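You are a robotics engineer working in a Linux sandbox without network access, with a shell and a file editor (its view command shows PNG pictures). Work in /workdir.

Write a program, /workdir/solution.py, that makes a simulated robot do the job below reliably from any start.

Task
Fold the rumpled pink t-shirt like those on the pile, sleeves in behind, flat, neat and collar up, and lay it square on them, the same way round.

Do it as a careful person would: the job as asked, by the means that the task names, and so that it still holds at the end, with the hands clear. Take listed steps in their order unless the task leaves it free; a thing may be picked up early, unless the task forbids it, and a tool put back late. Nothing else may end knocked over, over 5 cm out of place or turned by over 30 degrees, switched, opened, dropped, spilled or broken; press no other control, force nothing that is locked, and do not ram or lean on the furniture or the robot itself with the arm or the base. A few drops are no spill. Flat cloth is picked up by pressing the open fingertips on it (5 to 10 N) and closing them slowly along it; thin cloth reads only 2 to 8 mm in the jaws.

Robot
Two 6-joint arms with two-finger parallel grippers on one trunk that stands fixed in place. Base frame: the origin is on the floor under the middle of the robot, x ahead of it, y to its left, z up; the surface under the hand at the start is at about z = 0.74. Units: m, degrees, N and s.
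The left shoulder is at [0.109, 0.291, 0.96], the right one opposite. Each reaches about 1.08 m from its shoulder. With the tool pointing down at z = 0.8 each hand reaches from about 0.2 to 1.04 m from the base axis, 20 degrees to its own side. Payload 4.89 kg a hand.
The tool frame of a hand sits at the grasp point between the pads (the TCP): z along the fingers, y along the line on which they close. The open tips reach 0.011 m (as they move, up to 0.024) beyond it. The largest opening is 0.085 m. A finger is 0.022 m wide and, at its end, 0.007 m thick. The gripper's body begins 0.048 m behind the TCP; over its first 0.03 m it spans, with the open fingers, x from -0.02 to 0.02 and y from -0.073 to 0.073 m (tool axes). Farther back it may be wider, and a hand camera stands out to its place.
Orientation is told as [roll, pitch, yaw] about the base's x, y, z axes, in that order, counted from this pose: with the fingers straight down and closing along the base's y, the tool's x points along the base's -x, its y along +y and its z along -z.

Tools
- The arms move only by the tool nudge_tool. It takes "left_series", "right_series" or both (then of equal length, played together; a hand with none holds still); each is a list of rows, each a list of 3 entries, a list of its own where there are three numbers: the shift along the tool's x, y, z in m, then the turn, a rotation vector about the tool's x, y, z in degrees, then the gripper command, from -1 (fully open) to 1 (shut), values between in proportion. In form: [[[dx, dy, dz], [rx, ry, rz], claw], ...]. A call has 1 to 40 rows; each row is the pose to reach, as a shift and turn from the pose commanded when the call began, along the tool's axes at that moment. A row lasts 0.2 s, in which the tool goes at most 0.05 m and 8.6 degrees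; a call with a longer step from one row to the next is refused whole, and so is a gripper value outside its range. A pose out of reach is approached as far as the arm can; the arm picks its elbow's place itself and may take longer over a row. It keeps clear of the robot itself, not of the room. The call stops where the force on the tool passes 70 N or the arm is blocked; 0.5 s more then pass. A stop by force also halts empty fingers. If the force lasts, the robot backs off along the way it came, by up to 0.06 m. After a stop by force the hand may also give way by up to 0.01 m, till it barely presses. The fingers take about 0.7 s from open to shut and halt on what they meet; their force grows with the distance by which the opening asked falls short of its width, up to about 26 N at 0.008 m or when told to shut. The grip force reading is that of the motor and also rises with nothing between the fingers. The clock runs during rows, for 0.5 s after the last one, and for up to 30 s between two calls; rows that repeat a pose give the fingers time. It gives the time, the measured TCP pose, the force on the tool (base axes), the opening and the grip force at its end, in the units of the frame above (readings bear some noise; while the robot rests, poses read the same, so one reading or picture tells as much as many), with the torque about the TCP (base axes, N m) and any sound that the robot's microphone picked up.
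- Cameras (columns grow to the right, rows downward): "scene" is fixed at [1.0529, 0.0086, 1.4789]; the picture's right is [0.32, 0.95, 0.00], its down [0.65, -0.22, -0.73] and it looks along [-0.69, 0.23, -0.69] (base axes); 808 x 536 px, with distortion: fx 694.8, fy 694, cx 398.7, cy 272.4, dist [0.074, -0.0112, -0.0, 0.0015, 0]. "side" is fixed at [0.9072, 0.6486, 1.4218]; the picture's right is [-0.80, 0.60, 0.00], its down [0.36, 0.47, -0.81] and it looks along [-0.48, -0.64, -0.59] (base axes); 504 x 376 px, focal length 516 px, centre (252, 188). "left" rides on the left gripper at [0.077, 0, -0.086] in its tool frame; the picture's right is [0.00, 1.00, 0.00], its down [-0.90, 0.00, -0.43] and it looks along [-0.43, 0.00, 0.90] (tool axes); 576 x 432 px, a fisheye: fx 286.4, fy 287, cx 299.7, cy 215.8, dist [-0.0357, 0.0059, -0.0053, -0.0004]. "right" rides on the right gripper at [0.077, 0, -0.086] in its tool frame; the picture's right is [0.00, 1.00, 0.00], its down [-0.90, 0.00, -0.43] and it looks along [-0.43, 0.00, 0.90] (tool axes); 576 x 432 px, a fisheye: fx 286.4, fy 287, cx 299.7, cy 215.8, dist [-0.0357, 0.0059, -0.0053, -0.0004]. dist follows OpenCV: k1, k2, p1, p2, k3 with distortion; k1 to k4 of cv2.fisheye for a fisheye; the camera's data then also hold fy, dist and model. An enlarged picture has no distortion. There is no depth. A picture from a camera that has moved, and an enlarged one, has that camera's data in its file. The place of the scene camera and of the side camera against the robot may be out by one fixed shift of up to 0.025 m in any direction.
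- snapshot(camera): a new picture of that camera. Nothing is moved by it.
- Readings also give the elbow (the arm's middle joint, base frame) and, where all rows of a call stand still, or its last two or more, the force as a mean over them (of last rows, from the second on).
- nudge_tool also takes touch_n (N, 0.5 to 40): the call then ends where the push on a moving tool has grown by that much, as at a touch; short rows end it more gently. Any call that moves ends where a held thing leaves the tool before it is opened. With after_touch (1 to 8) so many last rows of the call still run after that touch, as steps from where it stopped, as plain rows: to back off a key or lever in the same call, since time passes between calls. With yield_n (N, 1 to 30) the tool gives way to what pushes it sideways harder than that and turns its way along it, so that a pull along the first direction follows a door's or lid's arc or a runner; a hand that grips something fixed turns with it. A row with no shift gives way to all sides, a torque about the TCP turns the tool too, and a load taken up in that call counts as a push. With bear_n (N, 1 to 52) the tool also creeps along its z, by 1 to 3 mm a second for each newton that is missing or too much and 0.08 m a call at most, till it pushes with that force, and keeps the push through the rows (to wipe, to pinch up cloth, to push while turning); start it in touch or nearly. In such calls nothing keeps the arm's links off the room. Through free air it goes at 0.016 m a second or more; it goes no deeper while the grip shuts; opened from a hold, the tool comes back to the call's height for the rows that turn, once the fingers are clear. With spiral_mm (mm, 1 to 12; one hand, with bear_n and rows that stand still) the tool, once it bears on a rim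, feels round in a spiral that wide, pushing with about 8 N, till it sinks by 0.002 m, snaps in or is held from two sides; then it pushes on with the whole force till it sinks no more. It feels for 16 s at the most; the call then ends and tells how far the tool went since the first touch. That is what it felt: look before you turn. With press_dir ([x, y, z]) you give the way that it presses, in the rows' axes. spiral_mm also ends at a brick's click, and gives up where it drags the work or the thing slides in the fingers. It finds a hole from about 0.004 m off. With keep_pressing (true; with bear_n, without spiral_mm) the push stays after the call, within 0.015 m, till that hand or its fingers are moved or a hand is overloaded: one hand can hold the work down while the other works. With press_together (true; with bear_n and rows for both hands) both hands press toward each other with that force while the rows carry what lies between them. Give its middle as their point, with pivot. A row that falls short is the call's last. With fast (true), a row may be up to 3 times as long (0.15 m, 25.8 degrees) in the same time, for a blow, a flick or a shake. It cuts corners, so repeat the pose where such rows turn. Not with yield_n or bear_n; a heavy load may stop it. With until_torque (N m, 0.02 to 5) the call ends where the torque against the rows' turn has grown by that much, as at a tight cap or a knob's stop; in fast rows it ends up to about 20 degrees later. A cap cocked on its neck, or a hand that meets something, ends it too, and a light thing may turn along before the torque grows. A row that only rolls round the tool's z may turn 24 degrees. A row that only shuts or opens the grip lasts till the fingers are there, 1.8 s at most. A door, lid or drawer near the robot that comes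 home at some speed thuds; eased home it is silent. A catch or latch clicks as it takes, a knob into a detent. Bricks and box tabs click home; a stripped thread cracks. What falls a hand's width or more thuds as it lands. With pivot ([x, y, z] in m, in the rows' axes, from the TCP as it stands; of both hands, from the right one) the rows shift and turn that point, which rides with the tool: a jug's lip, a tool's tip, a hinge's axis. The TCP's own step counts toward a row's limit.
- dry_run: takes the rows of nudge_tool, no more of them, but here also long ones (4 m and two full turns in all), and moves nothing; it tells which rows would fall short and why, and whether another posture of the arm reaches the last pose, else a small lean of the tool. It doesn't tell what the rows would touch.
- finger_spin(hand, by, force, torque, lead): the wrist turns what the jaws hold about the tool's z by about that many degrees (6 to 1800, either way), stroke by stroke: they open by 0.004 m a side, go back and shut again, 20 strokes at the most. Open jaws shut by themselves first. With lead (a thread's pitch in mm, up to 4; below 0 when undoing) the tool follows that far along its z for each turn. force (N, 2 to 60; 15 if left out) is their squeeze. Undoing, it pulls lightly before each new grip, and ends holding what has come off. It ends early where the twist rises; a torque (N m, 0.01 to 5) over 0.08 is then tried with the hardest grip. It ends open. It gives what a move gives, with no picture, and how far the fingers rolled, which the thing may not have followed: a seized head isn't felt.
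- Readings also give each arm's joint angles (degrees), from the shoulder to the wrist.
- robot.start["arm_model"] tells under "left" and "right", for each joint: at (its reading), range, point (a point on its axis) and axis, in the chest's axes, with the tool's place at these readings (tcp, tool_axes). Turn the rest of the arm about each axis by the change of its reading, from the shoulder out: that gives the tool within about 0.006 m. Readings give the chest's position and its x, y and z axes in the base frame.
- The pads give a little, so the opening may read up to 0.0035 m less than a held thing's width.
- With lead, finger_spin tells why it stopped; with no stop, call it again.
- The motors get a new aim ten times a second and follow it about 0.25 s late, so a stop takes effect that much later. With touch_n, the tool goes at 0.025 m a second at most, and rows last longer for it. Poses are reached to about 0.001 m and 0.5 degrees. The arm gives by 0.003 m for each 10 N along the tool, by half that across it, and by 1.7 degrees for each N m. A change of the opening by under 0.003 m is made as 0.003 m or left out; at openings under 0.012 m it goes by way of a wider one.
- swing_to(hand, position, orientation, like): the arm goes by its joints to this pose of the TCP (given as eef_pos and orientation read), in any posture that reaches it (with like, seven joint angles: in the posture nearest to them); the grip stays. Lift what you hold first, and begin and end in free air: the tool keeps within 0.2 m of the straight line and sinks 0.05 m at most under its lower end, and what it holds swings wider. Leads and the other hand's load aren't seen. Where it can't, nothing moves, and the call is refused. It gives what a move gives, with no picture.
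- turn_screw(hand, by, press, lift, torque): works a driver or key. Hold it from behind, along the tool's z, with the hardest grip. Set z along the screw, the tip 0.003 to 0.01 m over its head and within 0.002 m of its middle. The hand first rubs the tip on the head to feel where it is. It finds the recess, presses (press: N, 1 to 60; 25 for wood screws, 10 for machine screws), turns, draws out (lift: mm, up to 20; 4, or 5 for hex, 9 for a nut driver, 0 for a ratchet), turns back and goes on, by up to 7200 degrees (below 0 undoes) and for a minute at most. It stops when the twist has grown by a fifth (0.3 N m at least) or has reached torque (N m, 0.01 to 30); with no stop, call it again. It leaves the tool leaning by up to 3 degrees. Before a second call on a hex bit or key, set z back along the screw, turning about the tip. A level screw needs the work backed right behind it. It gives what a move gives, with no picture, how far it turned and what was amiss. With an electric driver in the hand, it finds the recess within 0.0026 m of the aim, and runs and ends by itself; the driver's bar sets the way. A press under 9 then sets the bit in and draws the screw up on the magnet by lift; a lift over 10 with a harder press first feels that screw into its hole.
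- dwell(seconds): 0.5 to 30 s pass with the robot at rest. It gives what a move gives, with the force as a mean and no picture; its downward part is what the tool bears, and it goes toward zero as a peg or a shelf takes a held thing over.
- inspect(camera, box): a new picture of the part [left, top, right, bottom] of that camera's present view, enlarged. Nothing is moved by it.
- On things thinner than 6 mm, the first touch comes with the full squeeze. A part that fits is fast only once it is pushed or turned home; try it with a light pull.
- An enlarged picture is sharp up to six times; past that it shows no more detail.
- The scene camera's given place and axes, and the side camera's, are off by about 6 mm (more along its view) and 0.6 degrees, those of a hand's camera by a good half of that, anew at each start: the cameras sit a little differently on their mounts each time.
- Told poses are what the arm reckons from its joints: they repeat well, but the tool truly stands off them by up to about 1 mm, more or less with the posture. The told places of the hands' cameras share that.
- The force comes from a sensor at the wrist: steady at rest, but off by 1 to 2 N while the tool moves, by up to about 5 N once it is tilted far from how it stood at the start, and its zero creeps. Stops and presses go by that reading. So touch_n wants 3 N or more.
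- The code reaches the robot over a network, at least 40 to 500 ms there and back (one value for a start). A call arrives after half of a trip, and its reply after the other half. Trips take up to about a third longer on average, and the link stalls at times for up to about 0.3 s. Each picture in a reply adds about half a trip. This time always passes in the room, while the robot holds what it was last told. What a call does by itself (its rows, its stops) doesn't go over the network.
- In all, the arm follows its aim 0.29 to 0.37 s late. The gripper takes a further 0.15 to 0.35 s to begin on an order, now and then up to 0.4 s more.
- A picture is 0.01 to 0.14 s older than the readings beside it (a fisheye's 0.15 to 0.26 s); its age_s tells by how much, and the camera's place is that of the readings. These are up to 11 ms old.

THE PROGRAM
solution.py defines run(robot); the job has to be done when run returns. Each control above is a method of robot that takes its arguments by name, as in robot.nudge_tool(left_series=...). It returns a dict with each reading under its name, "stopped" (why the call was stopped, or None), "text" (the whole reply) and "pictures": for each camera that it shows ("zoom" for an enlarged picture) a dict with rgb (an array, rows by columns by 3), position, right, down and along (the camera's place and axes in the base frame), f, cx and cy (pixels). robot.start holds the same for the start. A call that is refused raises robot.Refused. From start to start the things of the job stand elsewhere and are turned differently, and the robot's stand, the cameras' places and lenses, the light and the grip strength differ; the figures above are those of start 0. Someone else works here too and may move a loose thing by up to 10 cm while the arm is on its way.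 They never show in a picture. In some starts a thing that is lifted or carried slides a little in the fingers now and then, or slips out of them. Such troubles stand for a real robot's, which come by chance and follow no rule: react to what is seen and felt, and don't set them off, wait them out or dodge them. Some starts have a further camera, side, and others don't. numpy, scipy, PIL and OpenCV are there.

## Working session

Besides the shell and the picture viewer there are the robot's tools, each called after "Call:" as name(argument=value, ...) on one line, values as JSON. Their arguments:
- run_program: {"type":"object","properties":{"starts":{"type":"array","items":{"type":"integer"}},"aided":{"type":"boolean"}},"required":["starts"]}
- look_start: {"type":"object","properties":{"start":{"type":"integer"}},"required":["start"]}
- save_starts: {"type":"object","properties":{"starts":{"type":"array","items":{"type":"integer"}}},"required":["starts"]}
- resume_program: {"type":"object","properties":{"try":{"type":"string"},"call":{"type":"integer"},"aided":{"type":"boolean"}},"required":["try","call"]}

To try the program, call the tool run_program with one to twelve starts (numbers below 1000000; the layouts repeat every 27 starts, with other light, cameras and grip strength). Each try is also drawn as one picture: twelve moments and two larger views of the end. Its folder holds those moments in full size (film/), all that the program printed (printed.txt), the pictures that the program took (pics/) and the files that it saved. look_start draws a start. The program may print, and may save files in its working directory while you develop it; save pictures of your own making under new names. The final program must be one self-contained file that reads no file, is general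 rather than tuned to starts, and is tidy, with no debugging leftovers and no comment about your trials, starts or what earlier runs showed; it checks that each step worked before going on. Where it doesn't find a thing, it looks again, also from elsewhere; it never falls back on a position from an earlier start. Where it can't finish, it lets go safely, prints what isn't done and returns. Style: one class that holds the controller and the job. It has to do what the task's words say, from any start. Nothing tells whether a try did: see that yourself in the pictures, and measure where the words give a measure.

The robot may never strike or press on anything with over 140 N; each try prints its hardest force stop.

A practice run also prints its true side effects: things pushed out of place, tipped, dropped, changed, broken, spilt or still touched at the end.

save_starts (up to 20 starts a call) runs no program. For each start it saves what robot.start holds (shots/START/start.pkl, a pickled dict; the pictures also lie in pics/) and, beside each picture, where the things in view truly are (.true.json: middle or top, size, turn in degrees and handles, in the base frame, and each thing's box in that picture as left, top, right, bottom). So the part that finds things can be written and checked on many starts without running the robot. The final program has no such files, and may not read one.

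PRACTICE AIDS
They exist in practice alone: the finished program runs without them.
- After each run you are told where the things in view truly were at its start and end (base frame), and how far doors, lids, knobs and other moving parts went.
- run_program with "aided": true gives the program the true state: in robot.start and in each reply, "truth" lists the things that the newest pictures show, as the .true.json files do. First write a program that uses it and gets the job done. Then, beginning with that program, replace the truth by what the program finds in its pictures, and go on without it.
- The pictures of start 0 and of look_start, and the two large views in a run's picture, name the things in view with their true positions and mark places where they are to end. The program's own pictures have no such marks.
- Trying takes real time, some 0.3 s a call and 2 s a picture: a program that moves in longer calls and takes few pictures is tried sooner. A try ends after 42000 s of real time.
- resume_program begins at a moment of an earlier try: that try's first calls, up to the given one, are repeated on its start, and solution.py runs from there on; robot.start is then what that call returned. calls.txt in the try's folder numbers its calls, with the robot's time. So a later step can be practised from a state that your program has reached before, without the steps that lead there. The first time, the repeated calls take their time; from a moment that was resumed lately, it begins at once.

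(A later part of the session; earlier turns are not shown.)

```bash
cd /workdir; cat dev/m/b.py
```

```text
class ShirtFolder:
    """Controls the robot and does the job. A step that fails raises RuntimeError."""

    def __init__(self, robot):
        self.robot, self.state = robot, robot.start
        self.origin, self.axes = np.array([0.0, 0.0, 0.74]), np.eye(3)
        self.level = np.zeros(2)
        self.opening = [OPEN, OPEN]
        self.grid = make_grid(-0.08 - 0.08j, 0.78 + 0.86j, 0.002)
        self.neighbours, self.pile, self.pile_top = [], None, 0.042
        self.near = self.mid = self.centre = self.span = 0.0
        self.bare, self.skew, self.been_over_pile = None, 0j, False

    # ---- Readings

    def local(self, point):
        return (np.asarray(point, float) - self.origin) @ self.axes

    @property
    def forward(self):
        return plane(self.axes[0])

    def shoulder(self, hand):
        return self.local(np.add(self.state["chest position"], [0.06, 0.42 * SIDE[hand], 0.0]))

    def heading(self, hand, point):
        """The yaw at which the hand's last joint is in the middle of its range."""
        out = point - plane(self.shoulder(hand))
        return bearing(out) + SIDE[hand] * np.degrees(np.arcsin(0.134 / max(abs(out), 0.135)))

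    def pose(self, hand):
        turn = Rotation.from_euler("xyz", self.state[NAMES[hand] + "_orientation"], degrees=True).as_matrix()
        yaw, roll, pitch = Rotation.from_matrix(self.axes.T @ turn).as_euler("ZXY", degrees=True)
        joints = self.state[NAMES[hand] + "_joint angles"]
        wound = bearing(self.forward) + SIDE[hand] * (joints[6] - joints[0])
        q = np.array([0, 0, 0, wound + wrap(yaw - wound), -pitch, roll, self.opening[hand]])
        q[:3] = self.local(self.state[NAMES[hand] + "_eef_pos"]) - tool_pose(q)[0] - [0, 0, self.level[hand]]
        return q

    def place(self, hand):
        return plane(self.pose(hand))

    def holds(self, hand):
        return self.opening[hand] == 0 and self.state[NAMES[hand] + "_grip_width"] > 0.0008

    def picture(self, hand):
        pic = self.robot.snapshot(camera=NAMES[hand])["pictures"][NAMES[hand]]
        return dict(pic, position=self.local(pic["position"]),
                    **{axis: np.asarray(pic[axis]) @ self.axes for axis in ("right", "down", "along")})

    # ---- Moving

    def room(self, poses):
        """Everything that has to stay positive for these poses of both hands, in metres."""
        gaps, arms = [], []
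        for hand in BOTH:
            balls, radii, joints = arm_model(SIDE[hand], self.shoulder(hand), poses[..., hand, :])
            body, lower = balls[..., 4:23, :], balls[..., :23, :]
            gaps += joints + [
                least(body[..., 2] - radii[4:23]) - 0.008,
                least(dot(plane(lower) - plane(self.shoulder(hand)), self.forward) - radii[:23]) - 0.07,
                gap_between(balls[..., :16, :], radii[:16], balls[..., -6:, :], radii[-6:]) - 0.035,
                gap_between(balls[..., :8, :], radii[:8], balls[..., 19:30, :], radii[19:30]) - 0.005]
            gaps += [gap_to_box(lower, radii[:23], *box) for box in self.neighbours]
            if self.pile is not None:
                corners = extreme(self.pile, -1).real + 1j * self.span, self.pile.real.max() + 1j * self.pile.imag.max()
                gaps.append(np.minimum(gap_to_box(body, radii[4:23], *corners, self.pile_top + 0.005),
                                       gap_to_box(balls[..., :4, :], radii[:4], *corners, 0.015) + 0.006))
            arms += [balls, radii]
        return np.stack(gaps + [gap_between(*arms) - 0.006], -1)

    def relax(self, wish, give, tie=0.0):
        """The poses nearest to the wished ones that leave room, and what each costs; tie smooths a path."""
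        def poses(shifts):
            q = np.repeat(wish[:, None], shifts.shape[1], 1)
            q[..., :6] += shifts.reshape(count, -1, 2, 6) * give[:, None]
            return q

        def strain(shifts):
            q = poses(shifts)
            return 6 * np.logaddexp(0, -np.concatenate([self.room(q), q[..., 2] - lowest], -1) / 0.003)

        count = len(wish)
        lowest = np.minimum(wish[:, None, :, 2], 0.08) - 0.015
        steps = np.eye(count) - np.eye(count, k=-1)
        chain = np.eye(count) + tie * steps.T @ steps
        curved = (500 * np.radians(give) ** 2 * [0, 0, 0, 0.3, 1, 1]).reshape(count, 12)
        shift = np.zeros((count, 12))
        cost = (strain(shift[:, None])[:, 0] ** 2).sum(-1)
        for _ in range(40 if cost.max() > 0.02 else 0):
            probes = strain(shift[:, None] + 0.005 * np.eye(13, 12, -1))
            slopes = (probes[:, 1:] - probes[:, :1]) / 0.005
            stiffness = np.kron(chain, np.eye(12)) + linalg.block_diag(*(slopes @ np.swapaxes(slopes, 1, 2)))
            stiffness += np.diag((curved * probes[:, 0].max(-1, keepdims=True)).ravel())
            pull = chain @ shift + (slopes @ probes[:, 0, :, None])[..., 0]
            step = np.linalg.solve(stiffness, -pull.ravel()).reshape(count, 1, 12)
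            trials = shift[:, None] + np.array([0, 0.1, 0.4, 1, 2.5])[:, None] * step
            costs = (strain(trials) ** 2).sum(-1) + (trials * np.tensordot(chain, trials, 1)).sum(-1)
            best = np.arange(count), costs.sum(0).argmin() if tie else costs.argmin(1)
            before, shift, cost = cost, trials[best], costs[best]
            if (abs(before - cost) < 0.01 + 0.003 * abs(cost)).all():
                break
        return poses(shift[:, None])[:, 0], cost

    def waypoint(self, last, at=None, height=None, yaw=None, lean=None, opening=None, pose=None, **_):
        """The pose that follows `last`; lean is the way the fingers point, as long as their angle from upright."""
        q = np.array(last if pose is None else pose, float)
        tilt = complex(q[4], q[5]) * along(q[3]) if lean is None else lean
        if at is not None:
            q[:2] = at.real, at.imag
        for k, value in ((2, height), (3, yaw), (6, opening)):
            q[k] = q[k] if value is None else value
        tilt *= along(-q[3])
        q[4:6] = tilt.real, tilt.imag
        return q

    def resting_give(self, hand):
        return FREE if self.opening[hand] > 0 and self.pose(hand)[2] > 0.06 else FIXED

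    def plan(self, ways, speed):
        """Poses of both hands, row by row, that lead through the waypoints."""
        path = [np.array([self.pose(hand) for hand in BOTH])]
        gives = [np.array([ways[hand][0].get("give", HELD) if hand in ways else self.resting_give(hand)
                           for hand in BOTH])]
        turn_rate = 20.0 if speed > 0.24 else 8.0
        for k in range(max(map(len, ways.values()))):
            start, goal, give, rows = path[-1], path[-1].copy(), gives[-1].copy(), 1
            for hand, way in ways.items():
                if k < len(way):
                    goal[hand] = self.waypoint(start[hand], **way[k])
                    give[hand] = way[k].get("give", give[hand])
                    change = goal[hand] - start[hand]
                    rows = max(rows, way[k].get("rows", 1), np.linalg.norm(change[:3]) / (0.2 * speed),
                               np.linalg.norm(change[3:6]) / turn_rate)
            rows = int(np.ceil(rows - 1e-6))
            path += list(np.linspace(start, goal, rows + 1)[1:])
            gives += list(np.geomspace(gives[-1], give, rows + 1)[1:])
        eased, _ = self.relax(np.array(path[1:]), np.array(gives[1:]), tie=4.0)
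        self.debug_plan(np.array(path[1:]), eased)  #dev
        if self.room(eased).min() < min(-0.008, self.room(path[0]).min() - 0.002):
            raise RuntimeError("the arms find no clear way")
        rows = [path[0]]
        for goal in eased:
            (p, axes), (p_next, axes_next) = tool_pose(rows[-1]), tool_pose(goal)
            turn = np.degrees(Rotation.from_matrix(np.swapaxes(axes, 1, 2) @ axes_next).magnitude().max())
            shift = np.linalg.norm(p_next - p, axis=1).max()
            parts = max(1, shift / (0.14 if speed > 0.24 else 0.047), turn / (24.0 if speed > 0.24 else 8.2))
            rows += list(np.linspace(rows[-1], goal, int(np.ceil(parts)) + 1)[1:])
        return np.array(rows[1:])

    def move(self, ways, speed=0.3, keep=(), touch=None):
        """Takes hands through their waypoints, checking that those in `keep` go on holding the shirt.

        With touch, the move ends at that force, and the result tells whether it did.
        """
        rows, setbacks = self.plan(ways, speed), 0
        options = {"touch_n": touch} if touch else {"fast": True} if speed > 0.24 else {}
        while len(rows):
            part, series = rows[:40], {}
            for hand in BOTH:
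                (p, axes), (goals, turns) = tool_pose(self.pose(hand)), tool_pose(part[:, hand])
                shifts, turns = (goals - p) @ axes, Rotation.from_matrix(axes.T @ turns).as_rotvec(degrees=True)
                claws = np.clip(1 - 2 * part[:, hand, 6] / OPEN, -1, 1)
                if hand in ways or abs(shifts).max() > 0.002 or abs(turns).max() > 1:
                    series[NAMES[hand] + "_series"] = list(map(list, zip(shifts.tolist(), turns.tolist(), claws.tolist())))
            try:
                self.state = self.robot.nudge_tool(**series, **options)
            except self.robot.Refused as refusal:
                raise RuntimeError(f"a move was refused: {refusal}") from refusal
            now = np.array([self.pose(hand) for hand in BOTH])
            now[:, 6] = [self.state[name + "_grip_width"] for name in NAMES]
            off = np.linalg.norm((part - now)[..., :6] * [1, 1, 1, 0.002, 0.002, 0.002], axis=-1).max(1)
            through = touch or off[-1] < 0.02 and not self.state["stopped"]
            done = len(part) if through else np.argmin(off + 0.2 * abs(part - now)[..., 6].max(1))
            now[:, 6] = self.opening = part[min(done, len(part) - 1), :, 6].tolist()
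            self.debug_move(part)  #dev
            if not all(map(self.holds, keep)):
                raise RuntimeError("the shirt slipped out of a hand")
            if touch:
                return bool(self.state["stopped"])
            setbacks += done < len(part)
            if setbacks > 1 or off.min() > 0.06:
                raise RuntimeError("an arm did not get through: " + (self.state["stopped"] or "it fell short"))
            rows = rows[done:]
            if len(rows):
                rows = np.concatenate([np.linspace(now, rows[0], 3, endpoint=False)[1:], rows])
        return False

    def rise(self, hand, height=0.09):
        return dict(height=max(height, self.pose(hand)[2]), give=np.maximum(HELD, FREE * [0.1, 0.1, 0, 0, 0, 0]))

    def touch_down(self, hand, point, floor):
        """The height at which the fingertips meet what is at this point."""
        grip = SimpleNamespace(at=point, out=1j * along(self.heading(hand, point)), play=60)
        stance, _ = self.stance({hand: grip}, 0.05, floor - 0.025)
        self.move({hand: [dict(pose=stance[hand], height=floor + 0.16, give=FREE),
                          dict(height=floor + 0.03, give=PINCH)]}, 0.4)
        touched = self.move({hand: [dict(height=floor - 0.025, give=FIXED)]}, 0.02, touch=5)
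        height = self.pose(hand)[2] + 0.0003 * self.state[NAMES[hand] + "_force"][2]
        self.move({hand: [dict(height=floor + 0.06, give=PINCH), dict(height=floor + 0.2, give=FREE)]}, 0.4)
        if not touched:
            raise RuntimeError("nothing was felt under the fingertips")
        return height

    # ---- Pinching and letting go

    def stance(self, grips, opening, floor=0.0):
        """Poses of both hands for pinches, and what they cost.

        A grip has `at` (between the fingertips) and `out` (the line of closing). It may have `lean`, a liked
        `yaw`, a `twist` to be made later, and `play`, the angle by which the line of closing may give way.
        """
        choices, give = [], []
        for hand in BOTH:
            if hand not in grips:
                choices.append([(self.pose(hand), 0.0)])
                give.append(self.resting_give(hand))
                continue
            grip = SimpleNamespace(**{"lean": 0j, "twist": 0.0, "play": PINCH[3], **vars(grips[hand])})
            home = self.heading(hand, grip.at)
            liked = getattr(grip, "yaw", home - 40 * SIDE[hand])
            yaws = home + wrap(bearing(grip.out) - 90 - home, 180) + np.array([-180, 0, 180])
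            choices.append([(self.waypoint(np.zeros(7), grip.at, floor, yaw, grip.lean, opening),
                             ((yaw - liked) / 90) ** 2 + (max(0, abs(yaw + grip.twist - home) - 140) / 30) ** 2)
                            for yaw in yaws if abs(yaw - home) < 190])
            give.append(np.r_[PINCH[:3], grip.play, PINCH[4:]])
        pairs = list(product(*choices))
        poses, cost = self.relax(np.array([[a[0], b[0]] for a, b in pairs]), np.array([give] * len(pairs)))
        cost = cost + [a[1] + b[1] for a, b in pairs] + 100 * (self.room(poses).min(-1) < -0.004)
        return poses[cost.argmin()], cost.min()

    def pinch(self, grips, opening=0.045, floor=0.0, hover=0.03, steady=False, keep=()):
        """Presses the open fingertips on the cloth and closes them; steady keeps the inner finger in its place."""
        stance, cost = self.stance(grips, opening, floor)
        note("   stance", np.round(stance, 3).tolist(), round(cost, 1))  #dev
        if cost > 100:
            raise RuntimeError("the place to pinch is out of reach")
        self.move({hand: [self.rise(hand), dict(pose=stance[hand], height=floor + hover + 0.08, give=FREE / 3),
                          dict(pose=stance[hand], height=floor + hover, give=FIXED)] for hand in grips}, 0.55, keep)
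        for deeper in (0.0, 0.002):
            ways = {}
            for hand in (hand for hand in grips if not self.holds(hand)):
                line = 1j * along(stance[hand, 3])
                line *= np.sign(dot(line, grips[hand].out))
                start, low = plane(stance[hand]) - 2 * deeper * line, floor - deeper
                ways[hand] = [dict(height=floor + 0.03, give=FIXED), dict(opening=opening)] if deeper else []
                ways[hand] += [dict(at=start, height=low + 0.01, give=FIXED), dict(height=low + 0.002), dict(height=low)]
                # A slight sideways jog keeps each row to its nominal time while the fingers close.
                ways[hand] += [dict(at=start - steady * line * (1 - share) * opening / 2 + 0.0012j * line * (k % 2 == 0),
                                    opening=share * opening) for k, share in enumerate((1, 0.7, 0.35, 0, 0, 0))]
            self.move(ways, 0.3, keep)
            if all(map(self.holds, grips)):
                return
        raise RuntimeError("the fingers closed on nothing")

    def release(self, sweeps, opening=0.03, keep=()):
        """Opens the hands, strokes the pinched edge flat along `sweeps` and lifts them."""
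        ways = {}
        for hand, sweep in sweeps.items():
            point, height = self.place(hand), self.pose(hand)[2]
            ways[hand] = [dict(opening=opening, give=FIXED), dict(at=point + 0.1 * sweep, give=HELD),
                          dict(at=point + sweep, height=height + 0.004, rows=2),
                          dict(at=point + 1.1 * sweep, height=height + 0.07, give=HELD * [5, 5, 1, 1, 1, 1])]
        self.move(ways, 0.35, keep)

    # ---- Looking

    def viewpoint(self, hand, target, height, aside):
        """The pose nearest to straight above the target, within reach, from which the hand's camera sees it."""
        yaw = bearing(self.forward) / 2 - 8 * SIDE[hand]
        for back in np.arange(0.04, 0.6, 0.02):
            q = np.array([0, 0, 0, yaw, np.degrees(np.arctan2(back, height)) - 10, 0, OPEN])
            p, axes = tool_pose(q)
            q[:3] = raised(target + (1j * aside * SIDE[hand] - back) * along(yaw), height) - axes @ CAMERA - p
            if arm_model(SIDE[hand], self.shoulder(hand), q)[2][0] > 0.02:
                break
        return q

    def survey(self):
        """Finds the table, the pile and the heap, from more than one place if need be."""
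        for ahead, aside, height in ((0.42, 0.04, 0.52), (0.55, 0.1, 0.58), (0.4, -0.1, 0.58), (0.45, 0.25, 0.58)):
            self.move({hand: [self.rise(hand, 0.33), dict(at=ahead + 1j * (aside + 0.28 * SIDE[hand]), height=height,
                                                          yaw=0, lean=3, opening=OPEN, give=AIMED)]
                       for hand in BOTH}, 0.4)
            if self.read_table([self.picture(hand) for hand in BOTH]):
                return
        raise RuntimeError("the shirt and the pile were not found")

    def read_table(self, pics):
        """Sets the table's frame and the pile's outline from two pictures; tells whether both were seen."""
        grid = make_grid(0.1 - 0.9j, 1.25 + 0.95j, 0.004)
        tops = blobs(opened(np.any([colours(pic, grid.at, 0.0)[0] for pic in pics], 0), 2), 8000)
        if not tops:
            return False
        table = tops[0]
        within = fill(grid, hull(grid.at[table]))
        blue, pink, white = np.any([colours(pic, grid.at, 0.03) for pic in pics], 0)
        pink &= within & ~blue
        fabric = opened(solid(pink | (white & within & ~blue & grown(opened(pink, 2), 8)), 1), 3)
        for radius in range(8, 20):
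            cores = blobs(opened(fabric, radius), 600)[:2]
            if len(cores) == 2:
                break
        else:
            return False
        gaps = [ndimage.distance_transform_edt(~core) for core in cores]
        things = [grid.at[fabric & (gaps[i] < np.minimum(gaps[1 - i], 0.45 * radius))] for i in (0, 1)]
        # The pile is the larger and the squarer of the two.
        bulk = [(len(z) * grid.cell ** 2) ** 2 / np.prod(cv2.minAreaRect(np.c_[z.real, z.imag].astype("f4"))[1])
                for z in things]
        note("bulk", np.round(bulk, 3))  #dev
        if max(bulk) < 0.8 * FOLDED_WIDTH * FOLDED_LENGTH:
            return False
        heap, pile = (things[i] for i in np.argsort(bulk))
        rim = grid.at[grown(table, 1) & ~table & ~shrunk(within, 3)]
        angle = max(np.arange(0, 90, 0.5), key=lambda a: sum(
            (np.bincount(np.round((dot(rim, along(a + q)) + 2) / grid.cell).astype(int)) ** 2).sum() for q in (0, 90)))
        to_pile = bearing(pile.mean() - heap.mean())
        turn = along(to_pile - 90 + wrap(angle - to_pile, 90))
        top, heap = grid.at[table] / turn, heap.mean() / turn
        corner = complex(np.percentile(top.real[abs(top.imag - heap.imag) < 0.2], 0.1),
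                         np.percentile(top.imag[abs(top.real - heap.real) < 0.2], 0.1))
        self.origin = self.origin + raised(corner * turn, 0.0)
        self.axes = Rotation.from_euler("z", np.angle(turn)).as_matrix()
        self.bare = grid.at[shrunk(table & ~pink, 16)] / turn - corner
        self.set_pile(hull(pile / turn - corner))
        note("table", np.round(self.origin, 3), round(bearing(turn), 1), "heap", np.round(heap - corner, 3), "pile", np.round(self.pile.mean(), 3), "span %.3f near %.3f mid %.3f" % (self.span, self.near, self.mid))  #dev
        return True

    def set_pile(self, ring):
        """Notes where the pile is and chooses the place to work beside it."""
        self.pile, self.span = ring, ring.imag.min()
        # Other things stand behind the pile and to the left of it.
        self.neighbours = [(complex(ring.real.max() + 0.025, self.span + 0.02), 2 + 2j, 0.13),
                           (1j * (ring.imag.max() + 0.012), 2 + 2j, 0.28)]
        robot = plane(self.local([0, 0, 0]))
        widest = max(self.span - 0.26, self.span / 2)
        self.mid = np.clip((robot + 0.85 * self.forward).imag, min(0.26, widest), widest)
        self.near = max(0.012, (0.40 - dot(1j * self.mid - robot, self.forward)) / self.forward.real)
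        self.centre = complex(self.near + 0.2, self.mid)

    def feel_table(self):
        for hand in BOTH:
            spots = self.bare[(self.bare.imag < self.span - 0.05) & (self.bare.real > self.near)]
            spots = spots[abs(spots - plane(self.shoulder(hand))) < 0.92]
            if len(spots):
                spot = spots[np.argmin(abs(spots - self.centre - 0.15j * SIDE[hand]))]
                self.level[hand] += self.touch_down(hand, spot, 0.0)
                self.move({hand: [dict(pose=self.viewpoint(hand, self.centre, 0.55, 0.2), give=FREE)]}, 0.6)
        note("level", self.level)  #dev

    def follow_pile(self, pic):
        """Keeps up with the pile, should somebody have moved it."""
        grid = make_grid(self.pile.mean() - 0.3 - 0.3j, self.pile.mean() + 0.3 + 0.3j, 0.005)
        blue, pink, white = colours(pic, grid.at, 0.03)
        pile = fill(grid, self.pile)
        shift = grid.cell * best_shift(1.0 * (pink | white) - blue, 1.3 * pile - 0.3 * grown(pile, 4), 24)
        if abs(shift) > 0.02 and blue[pile].mean() > 0.04:
            note("   PILE MOVED", shift)  #dev
            self.set_pile(self.pile + shift)

    def see(self, pics, height=0.004):
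        """The loose shirt as the pictures of one hand or both show it, or None."""
        grid = self.grid
        hidden = fill(grid, self.pile)
        for pic in pics.values():
            eye, rise = plane(pic["position"]), pic["position"][2]
            hidden |= fill(grid, eye + (self.pile - eye) * (rise - height) / (rise - 0.05)) & (grid.at.imag > self.span)
        shown = ~grown(hidden, 5)
        if len(pics) == 2:
            seen = [colours(pics[hand], grid.at, height) for hand in BOTH]
            around = grown((seen[LEFT][1] | seen[RIGHT][1]) & shown, 12) & shown
            self.skew = grid.cell * best_shift(*[(1.0 * pink - blue) * around for blue, pink, _ in seen], 8) / 2
        blue, pink, white = np.any([colours(pics[hand], grid.at + SIDE[hand] * self.skew, height) for hand in pics], 0)
        white &= (grid.at.real > 0.012) & (grid.at.imag > 0.012) & ~pink
        fabric = solid((pink | white) & ~blue, 2)
        parts = blobs(opened(fabric & shown, 3), 600)[:4]
        if not parts:
            self.debug_view(pics, None)  #dev
            return None
        mask = grown(max(parts, key=lambda part: (part & pink).sum()), 3) & fabric
        view = SimpleNamespace(grid=grid, mask=mask, cloth=grid.at[mask], ring=outline(grid, mask),
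                               area=mask.sum() * grid.cell ** 2, print=grid.at[opened(white & shrunk(mask, 3), 2)])
        self.debug_view(pics, view)  #dev
        return view

    def search(self):
        """Looks for the shirt on the table with both hands, from other places too; gives the view or None."""
        for offset in (0, 0.15j, 0.15, -0.1 - 0.1j):
            self.move({hand: [dict(self.rise(hand), opening=OPEN),
                              dict(pose=self.viewpoint(hand, self.centre + offset, 0.55, 0.2), give=AIMED)]
                       for hand in BOTH}, 0.6)
            pics = {hand: self.picture(hand) for hand in BOTH}
            self.follow_pile(pics[LEFT])
            view = self.see(pics)
            if view:
                return view
        return None

    def look(self):
        view = self.search()
        if view is None:
            raise RuntimeError("the shirt is not in sight")
        return view
```

```bash
cd /workdir; cat dev/m/c.py
```

```text
    def find_pile(self, top):
        """Looks down on the pile, from a second place too if need be."""
        for height, aside in ((0.42, -0.03), (0.56, -0.1)):
            self.move({LEFT: [dict(self.rise(LEFT), opening=OPEN),
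                              dict(pose=self.viewpoint(LEFT, self.pile.mean(), height, aside), give=AIMED)]}, 0.5)
            pic = self.picture(LEFT)
            self.debug_pile(pic, top)  #dev
            pile = read_pile(pic, self.pile.mean(), top)
            if pile:
                note("pile", np.round(pile.middle, 4), "axis %.1f" % bearing(pile.axis), len(pile.print), len(pile.creases))  #dev
                return pile
        raise RuntimeError("the pile is not in sight")

    # ---- Spreading the shirt

    def shortfall(self, places, heights):
        """How far the hands fall short of each of these pairs of places."""
        wish = np.tile([self.pose(hand) for hand in BOTH], (len(places), 1, 1))
        wish[..., :3], wish[..., 4:6] = raised(np.array(places), heights), 0
        poses, _ = self.relax(wish, np.tile(HELD, (len(places), 2, 1)))
        return np.linalg.norm((poses - wish)[..., :3], axis=-1).max(1) - np.minimum(self.room(poses).min(-1), 0)

    def string_out(self, hand):
        """Lifts the shirt with one hand and lays it out in a line; gives the grip for its far tip."""
        other, way, middle = 1 - hand, 1j * self.forward * SIDE[hand], self.centre - 0.02
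        top, end = middle - 0.1 * way, middle + 0.2 * way
        yaw = self.pose(hand)[3]
        yaw += np.clip(self.heading(hand, middle) - yaw, -60, 60)
        watch, low = self.viewpoint(other, middle - 0.06 * way, 0.4, 0.12), self.pose(hand)[2]
        self.move({hand: [dict(height=low + 0.003), dict(height=low + 0.02, rows=2), dict(height=low + 0.15),
                          dict(at=top, height=0.52, yaw=yaw, lean=0, give=HELD * [5, 5, 3, 1, 1, 1]), dict(rows=2),
                          dict(height=0.445), dict(at=(top + end) / 2, height=0.28, rows=3),
                          dict(at=end, height=0.115, rows=3)],
                   other: [dict(opening=OPEN, give=FREE), {}, self.rise(other, 0.18),
                           dict(pose=watch, at=middle - 0.36 * way, height=0.31, give=FREE), {}, {}, {},
                           dict(pose=watch, give=AIMED)]}, 0.45, keep=[hand])
        view = self.see({other: self.picture(other)}, 0.008)
        reach = abs(view.cloth - end) * (dot(view.cloth - end, way) < -0.03) if view else np.zeros(1)
        if reach.max() < 0.16:
            raise RuntimeError("the shirt did not trail out")
        tip = view.cloth[reach.argmax()]
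        out = unit(tip - view.cloth[abs(view.cloth - tip) < 0.06].mean())
        return SimpleNamespace(at=tip - 0.025 * out, out=1j * out, play=45)

    def take_heap(self, view):
        """Pinches an outlying part of the shirt, however it lies; gives the hand that holds it."""
        middle = view.cloth.mean()
        spots = view.ring - 0.03 * np.exp(1j * np.angle(view.ring - middle))
        free = (spots.real > 0.02) & (spots.imag > 0.02) & (spots.imag < self.span - 0.035)
        spots = spots[free & lookup(view.grid, view.mask, spots)]
        for spot in spots[np.argsort(-abs(spots - middle))][:240:20]:
            grip = SimpleNamespace(at=spot, out=1j * unit(spot - middle), play=45)
            cost, hand = min((self.stance({hand: grip}, 0.05)[1] + 10 * abs(spot - plane(self.shoulder(hand))), hand)
                             for hand in BOTH)
            if cost < 20:
                self.pinch({hand: grip}, 0.05, floor=0.003, hover=0.08)
                return hand
        if (view.cloth.imag > self.span).any():
            return self.take_off_pile()
        raise RuntimeError("no part of the shirt is within reach")

    def take_off_pile(self):
        """Pinches the shirt that lies on top of the pile; gives the hand that holds it."""
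        grip = SimpleNamespace(at=self.pile.mean() - 0.03j, out=1, play=45)
        self.pinch({LEFT: grip}, 0.05, floor=self.pile_top + 0.003, hover=0.08)
        return LEFT

    def funnel(self, hand):
        """From any hold, passes the shirt on by its lowest tips till two corners are held, and lays it out."""
        for _ in range(2):
            self.pinch({1 - hand: self.string_out(hand)}, 0.05, floor=0.001, hover=0.04, keep=[hand])
            hand = 1 - hand
        twists = [np.clip(self.heading(hand, self.centre) - self.pose(hand)[3], -30, 30) for hand in BOTH]
        self.spread(twists, 0.37, 0.3, complex(self.near + 0.06, self.mid), -1, stretch=0.11)

    def spread(self, twists, gap, length, finish, draw, across=1j, stretch=0.05, drag=0.04):
        """Hangs the shirt between both hands, pulls it taut and lays it down while drawing it toward `finish`."""
        def pair(point):
            return [point + side * across * gap / 2 for side in SIDE]

        middle, half = (self.place(LEFT) + self.place(RIGHT)) / 2, (self.place(LEFT) - self.place(RIGHT)) / 2
        hold = finish - draw * length
        hold = complex(np.clip(hold.real, self.near + 0.08, self.near + 0.26), hold.imag)
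        turn, ways = wrap(bearing(across) - bearing(half)), {}
        for hand in BOTH:
            ways[hand] = [dict(height=self.pose(hand)[2] + 0.07)]
            for share, height in ((0.35, 0.55), (0.7, 0.85), (1, 1)):
                arm = unit(half) * along(share * turn) * (abs(half) + min(1, 2 * share) * (gap / 2 - abs(half)))
                ways[hand].append(dict(at=middle + share * (hold - middle) + SIDE[hand] * arm, lean=0,
                                       height=height * (length + 0.1), yaw=self.pose(hand)[3] + share * twists[hand]))
        self.move(ways, 0.35, keep=BOTH)
        self.move({hand: [dict(at=self.place(hand) + SIDE[hand] * across * stretch)] for hand in BOTH},
                  0.05, keep=BOTH, touch=3)
        gap = abs(self.place(LEFT) - self.place(RIGHT)) - 0.012
        runs = length + drag - np.arange(0, 0.2, 0.02)
        short = self.shortfall([pair(finish - draw * run) for run in runs], length + 0.035)
        run = runs[np.argmin(np.maximum(short, 0.003))]
        note("   gap %.3f run %.3f length %.3f" % (gap, run, length))  #dev
        course = ((run, length + 0.035, 0, 1), (run - 0.04, length - 0.035, 0, 2), (0.05, 0.026, 25, 8), (0, 0.004, 25, 2))
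        self.move({hand: [dict(at=pair(finish - draw * back)[hand], height=height, lean=-lean * draw, rows=rows)
                          for back, height, lean, rows in course] for hand in BOTH}, 0.3, keep=BOTH)
        ends = [self.place(hand) for hand in BOTH]
        self.release({hand: 0.028 * draw for hand in BOTH})
        return ends

    @staticmethod
    def edge_grips(handles, across=1j):
        """Grips for a left and a right handle, with the twists that turn the held edge into line with the hands."""
        return {hand: SimpleNamespace(at=handle.edge - 0.007 * handle.out, out=handle.out, play=25,
                                      twist=wrap(bearing(-SIDE[hand] * across) - bearing(handle.inward)))
                for hand, handle in enumerate(handles)}

    def take_edge(self, grips):
        """Pinches with both hands; gives the twists that their wrists have room for."""
        self.pinch(grips, 0.042)
        wound = [self.pose(hand)[3] - self.heading(hand, self.centre) for hand in BOTH]
        return [np.clip(wound[hand] + grips[hand].twist, -140, 140) - wound[hand] for hand in BOTH]

    def choose_edge(self, view, lay, face_up, history):
        """Which edge to lift the shirt by, "hem" or "top", and its handles; None if neither lies open."""
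        repeats = {"hem": 0.25 * (history[-1:] == ["hem"] and not face_up) + 0.15 * (history[-2:] == ["hem"] * 2),
                   "top": 0.05 + 0.25 * (history[-1:] == ["top"])}
        plans = []
        for edge, course in (("hem", (0.03 + 0j, HEM, HEM.real)), ("top", (COLLAR, TIP, 0.15))):
            handles = sorted((find_handle(view, lay, side, *course) for side in SIDE), key=lambda h: -h.edge.imag)
            apart = handles[LEFT].edge - handles[RIGHT].edge
            cost = (2 if edge == "hem" else 1) * sum(handle.cost for handle in handles) + repeats[edge]
            cost += (abs(apart) < 0.15) + 0.004 * self.stance(self.edge_grips(handles), 0.042)[1]
            plans.append((cost, edge, handles))
        note("   plans", [(p[1], round(p[0], 3), [np.round(h.point, 3) for h in p[2]]) for p in plans])  #dev
        cost, edge, handles = min(plans, key=lambda plan: plan[0])
        self.debug_lay(lay, handles)  #dev
        return (edge, handles) if cost < 0.8 else (None, None)

    def lift_by_top(self, handles):
        """Hangs the shirt by its shoulders and draws it toward the robot, which lays its hem open."""
        gap = abs(handles[LEFT].point - handles[RIGHT].point) - 0.07
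        length = (handles[LEFT].point + handles[RIGHT].point).imag / 2 - 0.02
        self.spread(self.take_edge(self.edge_grips(handles)), gap, length, complex(self.near + 0.062, self.mid), -1)

    def lift_by_hem(self, handles, turn_over):
        """Hangs the shirt by its hem and draws it away from the robot, collar near.

        To turn it over, it is first laid crosswise, so that each hand can take the other's corner.
        """
        gap, length = abs(handles[LEFT].point - handles[RIGHT].point) - 0.07, COLLAR.imag - 0.018
        if turn_over:
            straight = (plane(self.local([0, 0, 0])) + 0.8 * self.forward).imag
            draw, v = min((1j, min(max(straight, 0.42), self.span - 0.07)),
                          (-1j, max(min(straight, self.span - 0.44), 0.06)), key=lambda end: abs(end[1] - straight))
            across = 1j * draw
            ends = self.spread(self.take_edge(self.edge_grips(handles, across)), gap, length,
                               complex(self.near + 0.18, v), draw, across, drag=0.0)
            view, handles = self.look(), []
            for hand in (RIGHT, LEFT):
                outward = unit(draw + SIDE[hand] * across)
                edge, out = corner_at(view, ends[hand] + 0.025 * outward, outward)
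                if abs(edge - ends[hand]) > 0.07:
                    raise RuntimeError("the hem is not where it was laid")
                handles.append(SimpleNamespace(edge=edge, out=out, inward=-SIDE[hand] * across))
        self.spread(self.take_edge(self.edge_grips(handles)), gap, length, complex(self.near + length, self.mid), 1)

    def lay_flat(self):
        """Works the shirt till it lies flat and face down, collar near; gives the view of it and its frame."""
        history, failures = [], 0
        while failures < 6 and self.state["clock"] < TIME_LIMIT - 110:
            if self.state["clock"] > DEV_LIMIT: break  #dev
            try:
                view = self.search() if self.been_over_pile else self.look()
                if view is None:
                    self.funnel(self.take_off_pile())
                    continue
                fits = [fit_pattern(view, folds) for folds in range(3 if view.area > 0.055 else 0)]
                face_up = len(view.print) > 75
                note("   fits", [round(float(f[0]) * 1000, 1) for f in fits], "area %.3f print %d" % (view.area, len(view.print)), history)  #dev
                if view.area > 0.115 and not face_up and history[-1:] == ["top"]:
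                    origin, across, flaw = flat_frame(view, fits[0][1])
                    placed = abs(wrap(bearing(across) - 90)) < 15 and abs(origin + MIDDLE * across - self.centre) < 0.06
                    if placed and flaw < 1.15 + 0.25 * max(0, history.count("hem") - 1):
                        return view, origin, across
                misfit, lay = min(fits, key=lambda fit: fit[0] + 0.0008 * fit[1].size, default=(np.inf, None))
                edge, handles = self.choose_edge(view, lay, face_up, history) if misfit < 0.012 else (None, None)
                history.append(edge)
                if edge == "hem":
                    corners = laid(lay, PRINT + np.array([0, 0.002, 0.002j]))[0]
                    unfolded = ((corners[2] - corners[0]) / (corners[1] - corners[0] + 1e-9)).imag > 0
                    self.lift_by_hem(handles, face_up and unfolded == (handles[LEFT].point.real > 0))
                elif edge == "top":
                    self.lift_by_top(handles)
                else:
                    self.funnel(self.take_heap(view))
            except TROUBLES as trouble:
                print("Spreading again, as", trouble)
                note("FAILED", trouble)  #dev
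                failures += 1
                self.let_go()
        raise RuntimeError("the shirt could not be spread flat")

    # ---- Folding

    def fold_over(self, arcs):
        """Swings the pinched edges over and down; an arc is (start, crease point, goal, twist, final height)."""
        ways = {}
        for hand, (start, crease, goal, twist, floor) in arcs.items():
            yaw, lag, ways[hand] = self.pose(hand)[3], self.place(hand) - start, []
            for angle in (25, 60, 95, 130, 160, 180):
                swing, share = along(angle), angle / 180
                point = crease + abs(swing.real) * ((start if angle < 90 else goal) - crease)
                ways[hand].append(dict(at=point + lag * max(0, 1 - angle / 50), yaw=yaw + share * twist,
                                       height=0.82 * abs(start - crease) * swing.imag + floor * min(1, 2 * share),
                                       lean=-30 * share * unit(goal - crease), rows=2))
        self.move(ways, 0.24, keep=BOTH)

    def fold_side(self, side, flat, view, origin, across):
        """Folds one side with its sleeve onto the shirt's back; `flat` is the view from before any fold."""
        def half(seen):
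            return mirrored((seen.ring - origin) / across, side)

        def on_table(point):
            return origin + mirrored(point, side) * across

        def hem_edge(seen):
            level = extreme(half(seen), 1 - 1j).imag + 0.022
            return complex(half(seen)[abs(half(seen).imag - level) < 0.004].real.max(), level)

        def arc(held, pull, shift, *rest):
            crease = HEM_CREASE + dot(held - HEM_CREASE, line) * line
            return *(on_table(point + shift) for point in (held, crease, 2 * crease - held + 0.008 + pull)), *rest

        opening, depth, over = 0.038, 0.023, -side * across
        seam, line = unit(TIP - SHOULDER), unit(TOP_CREASE + 0.012 - HEM_CREASE)
        sleeve = half(view)[(half(view).real > 0.16) & (half(view).imag > 0.2) & (view.ring.imag < self.span - 0.035)]
        if not len(sleeve):
            raise RuntimeError("a sleeve is hidden")
        tip = sleeve[np.argmin(abs(sleeve - SHOULDER - 0.105 * seam) - 0.5 * sleeve.real)]
        cuff, out = rim_at(view, on_table(tip))
        out = unit(out - over)
        hem = SimpleNamespace(at=on_table(hem_edge(view) + opening / 2 - depth), out=-over)
        top = SimpleNamespace(at=cuff + (opening / 2 - depth) * out, out=out, twist=2 * bearing(-over / out))
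        far, near = min((BOTH[::side], BOTH[::-side]), key=lambda hands: self.stance(
            dict(zip(hands, (hem, top))), opening)[1] + 2 * (hands != BOTH[::side]))
        self.pinch({far: hem, near: top}, opening, steady=True)
        held = SHOULDER + abs(tip - SHOULDER) * seam - depth * mirrored(out / across, side)
        self.fold_over({far: arc(hem_edge(flat) - depth, -0.003j, hem_edge(view) - hem_edge(flat), 0, 0.012),
                        near: arc(held, 0.003j, 0, top.twist, 0.022)})
        # The sleeve is laid down short, then drawn on until the crease is seen to be in its place.
        self.release({far: 0.022 * over}, 0.026, keep=[near])
        self.move({far: [dict(pose=self.viewpoint(far, self.centre, 0.55, 0.2), give=AIMED)]}, 0.6, keep=[near])
        view = self.see({far: self.picture(far)}) or view
        excess = half(view)[abs(half(view).imag - TOP_CREASE.imag) < 0.03].real.max(initial=0) - TOP_CREASE.real
        note("   excess %.3f tip" % excess, np.round(tip, 3), [round(half(view)[abs(half(view).imag - y) < 0.01].real.max(initial=0), 3) for y in np.arange(0.02, 0.41, 0.04)])  #dev
        if excess > 0:
            self.move({near: [dict(at=self.place(near) + (0.012 + 2 * min(excess, 0.03)) * over)]}, 0.1, keep=[near])
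        self.release({near: 0.022 * over}, 0.026)
        view = self.look()
        note("   side", side, [round(half(view)[abs(half(view).imag - y) < 0.01].real.max(initial=0), 3) for y in np.arange(0.02, 0.41, 0.04)])  #dev
        if half(view).real.max() > TOP_CREASE.real + 0.03:
            raise RuntimeError("a side did not fold in")
        return view

    def fold_half(self, view, origin, across):
        """Folds the hem up to the collar."""
        opening, depth = 0.046, 0.032
        ring = (view.ring - origin) / across
        crease = ring.imag.max() - FOLDED_LENGTH
        chest = ring[abs(ring.imag - 0.33) < 0.05].real
        corners = [mirrored(extreme(mirrored(ring, side), 1 - 1j), side) for side in SIDE]
        aside = (chest.max() + chest.min()) / 2 - np.mean(corners).real
        grips, arcs = {}, {}
        for hand, corner in enumerate(corners):
            out = mirrored(along(-45), SIDE[hand])
            held = corner - depth * out
            goal = complex(held.real + aside + 0.002 * SIDE[hand], 2 * crease - held.imag - 0.014)
            grips[hand] = SimpleNamespace(at=origin + (held + opening / 2 * out) * across, out=out * across,
                                          lean=-5 * out * across)
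            points = held, complex(held.real + aside / 2, crease), goal
            arcs[hand] = *(origin + point * across for point in points), -25 * SIDE[hand], 0.024
        self.pinch(grips, opening, floor=0.0005, steady=True)
        self.fold_over(arcs)
        self.release({hand: 0.03j * across for hand in BOTH}, 0.026)

    # ---- Laying it on the pile

    def measure_packet(self, view, axis):
        """The middle of the folded shirt's fold, the way from its collar to there, its length and the fold's width."""
        def section(level):
            right, left = np.percentile(z.imag[abs(z.real - level) < 0.015], [2, 98])
            return complex(level, (right + left) / 2), left - right + 0.004

        for _ in range(2):
            z = view.cloth / axis
            first, last = z.real.min(), np.percentile(z.real, 97) + 0.006
            if abs(last - first - FOLDED_LENGTH) > 0.04:
                raise RuntimeError("the shirt did not fold in half")
            (chest, _), (waist, width) = section(first + 0.055), section(last - 0.04)
            fold, axis = complex(last, waist.imag) * axis, axis * unit(waist - chest)
        note("packet", np.round(fold, 4), "axis %.1f size %.3f %.3f extent %.3f %.3f" % (bearing(axis), last - first, width, np.ptp(z.real), np.ptp(z.imag)))  #dev
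        if abs(np.ptp(z.imag) - FOLDED_WIDTH) > 0.045:
            raise RuntimeError("the folded shirt is out of shape")
        return fold, axis, last - first, width

    def lift_packet(self, fold, axis, holds, depth, hang):
        """Pinches the folded shirt at its fold and lets it hang; a hold is a place along the fold and a lean."""
        opening = 0.056
        self.pinch({hand: SimpleNamespace(at=fold + (aside - depth + opening / 2) * axis, out=axis, play=8,
                                          lean=(pitch - 15) * axis, yaw=bearing(axis) + 90)
                    for hand, (aside, pitch) in holds.items()}, opening, floor=0.0005, steady=True)
        course = (0.015, 0.035, -10), (0.6 * hang, hang, 0), (0.6 * hang, hang + self.pile_top + 0.04, 0)
        self.move({hand: [dict(at=fold + (aside - depth - back) * axis, height=height, lean=(pitch + lean) * axis,
                               give=CARRIED, rows=2) for back, height, lean in course]
                   for hand, (aside, pitch) in holds.items()}, 0.24, keep=holds)

    def put_on_pile(self, axis):
        """Lifts the folded shirt by its fold and lays it on the pile, collar first, which turns it face up."""
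        def over_pile(hand, ahead, height, lean):
            aside, pitch = holds[hand]
            point = pile.middle + (aside - 0.003j + depth - length / 2 + ahead * (1 - short / hang)) * pile.axis
            return dict(at=point, height=self.pile_top + height, yaw=bearing(pile.axis) + 90,
                        lean=(pitch + lean) * pile.axis, give=CARRIED, rows=2)

        pile = self.find_pile(self.pile_top)
        self.set_pile(pile.ring)
        self.pile_top = self.touch_down(LEFT, pile.middle, 0.05)
        note("pile top", self.pile_top)  #dev
        fold, axis, length, width = self.measure_packet(self.look(), axis)
        if abs(self.pile.mean() - pile.ring.mean()) > 0.01:
            return self.put_on_pile(axis)
        depth = 0.034
        hang, lane = length - depth, max(width / 2 - 0.024, 0.058)
        holds = {LEFT: (1j * lane, 5j), RIGHT: (-1j * lane, 30j)}
        # At a far pile the hands lean more and stop short; at a very far one the left hand works alone.
        strain = abs(pile.middle + (length / 2 - 1j * lane) * pile.axis - plane(self.shoulder(RIGHT))) - REACH
        if strain > 0.04:
            holds, strain = {LEFT: (0j, 0j)}, -0.01
        short = max(0, 1.3 * strain)
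        self.lift_packet(fold, axis, holds, depth, hang)
        # The fingers end pointing along the shirt, as far as there is room behind them.
        leans = np.array([45, 30, 15, 0])
        wish = np.array([[self.waypoint(self.pose(hand), **over_pile(hand, 0.004, 0.03, lean) if hand in holds else {})
                          for hand in BOTH] for lean in leans])
        lean = leans[np.argmin(self.relax(wish, np.tile(CARRIED, (len(leans), 2, 1)))[1] - leans / 15)]
        note("   hands", len(holds), "lean", lean, "short %.3f" % abs(short))  #dev
        # From upright fingers the shirt falls back a little.
        lead, first = 0.012 * (1 - lean / 45), np.interp(strain, [-0.035, 0.015], [lean / 2, 52])
        self.been_over_pile = True
        self.move({hand: [dict(over_pile(hand, hang + lead, hang + 0.035, first), rows=12),
                          dict(over_pile(hand, hang + lead, hang + 0.015, first), rows=3)] for hand in holds},
                  0.24, keep=holds)
        self.move({hand: [over_pile(hand, ahead + lead, max(ahead, 0.03), tilt)
                          for ahead, tilt in np.linspace([hang - 0.004, first], [0.004, lean], 6)] for hand in holds},
                  0.24, keep=holds)
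        self.release({hand: -0.042 * pile.axis for hand in holds}, 0.034)
        return pile

    def check_pile(self, before):
        """Compares the top of the pile with how it looked before; raises if the shirt does not match it."""
        self.move({RIGHT: [dict(pose=self.viewpoint(RIGHT, self.centre, 0.55, 0.2), give=FREE)]}, 0.5)
        after = self.find_pile(self.pile_top + 0.032)
        beyond = max(dot(after.ring, way).max() - dot(before.ring, way).max() for way in before.axis * 1j ** np.arange(4))
        creases = (dot(after.creases - before.middle, before.axis) < 0.03).sum()
        note("beyond %.3f creases %d area %.2f" % (beyond, creases, len(after.print) / len(before.print)), np.round((after.print.mean() - before.print.mean()) / before.axis, 3))  #dev
        self.debug_end(before)  #dev
        if beyond > 0.026:
            raise RuntimeError("the shirt overhangs the pile")
        if creases > 85 or len(after.print) <= 0.7 * len(before.print):
            raise RuntimeError("the shirt does not lie smooth on the pile")
        if abs(after.print.mean() - before.print.mean() - 0.012 * before.axis) > 0.028:
            raise RuntimeError("the shirt does not lie square on the pile")

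    # ---- The job

    def let_go(self):
        """Lays down whatever is held, at the place of work, and opens the hands."""
        holding = [hand for hand in BOTH if self.holds(hand) and self.pose(hand)[2] > 0.03]
        if holding:
            with suppress(*TROUBLES):
                self.string_out(holding[0])
        with suppress(*TROUBLES):
            self.move({hand: [dict(opening=max(self.opening[hand], 0.04), give=FIXED), self.rise(hand, 0.2)]
                       for hand in BOTH})

    def attempt(self):
        if self.pile is None:
            self.survey()
            self.feel_table()
        flat, origin, across = self.lay_flat()
        view = flat
        for side in (-1, 1):
            view = self.fold_side(side, flat, view, origin, across)
        self.fold_half(view, origin, across)
        self.check_pile(self.put_on_pile(-1j * across))

    def run(self):
        for attempts_left in (3, 2, 1, 0):
            try:
                self.attempt()
                print("The shirt lies folded on the pile.")
                return
            except TROUBLES as trouble:
                note("FAILED", trouble, "" if type(trouble) is RuntimeError else traceback.format_exc())  #dev
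                self.let_go()
                if self.state["clock"] > DEV_LIMIT - 60: return  #dev
                if not attempts_left or self.state["clock"] > TIME_LIMIT - 280:
                    print("Not done: the shirt is not folded neatly on the pile, as", trouble)
                    return
                print("Starting again, as", trouble)


def run(robot):
    ShirtFolder(robot).run()
```

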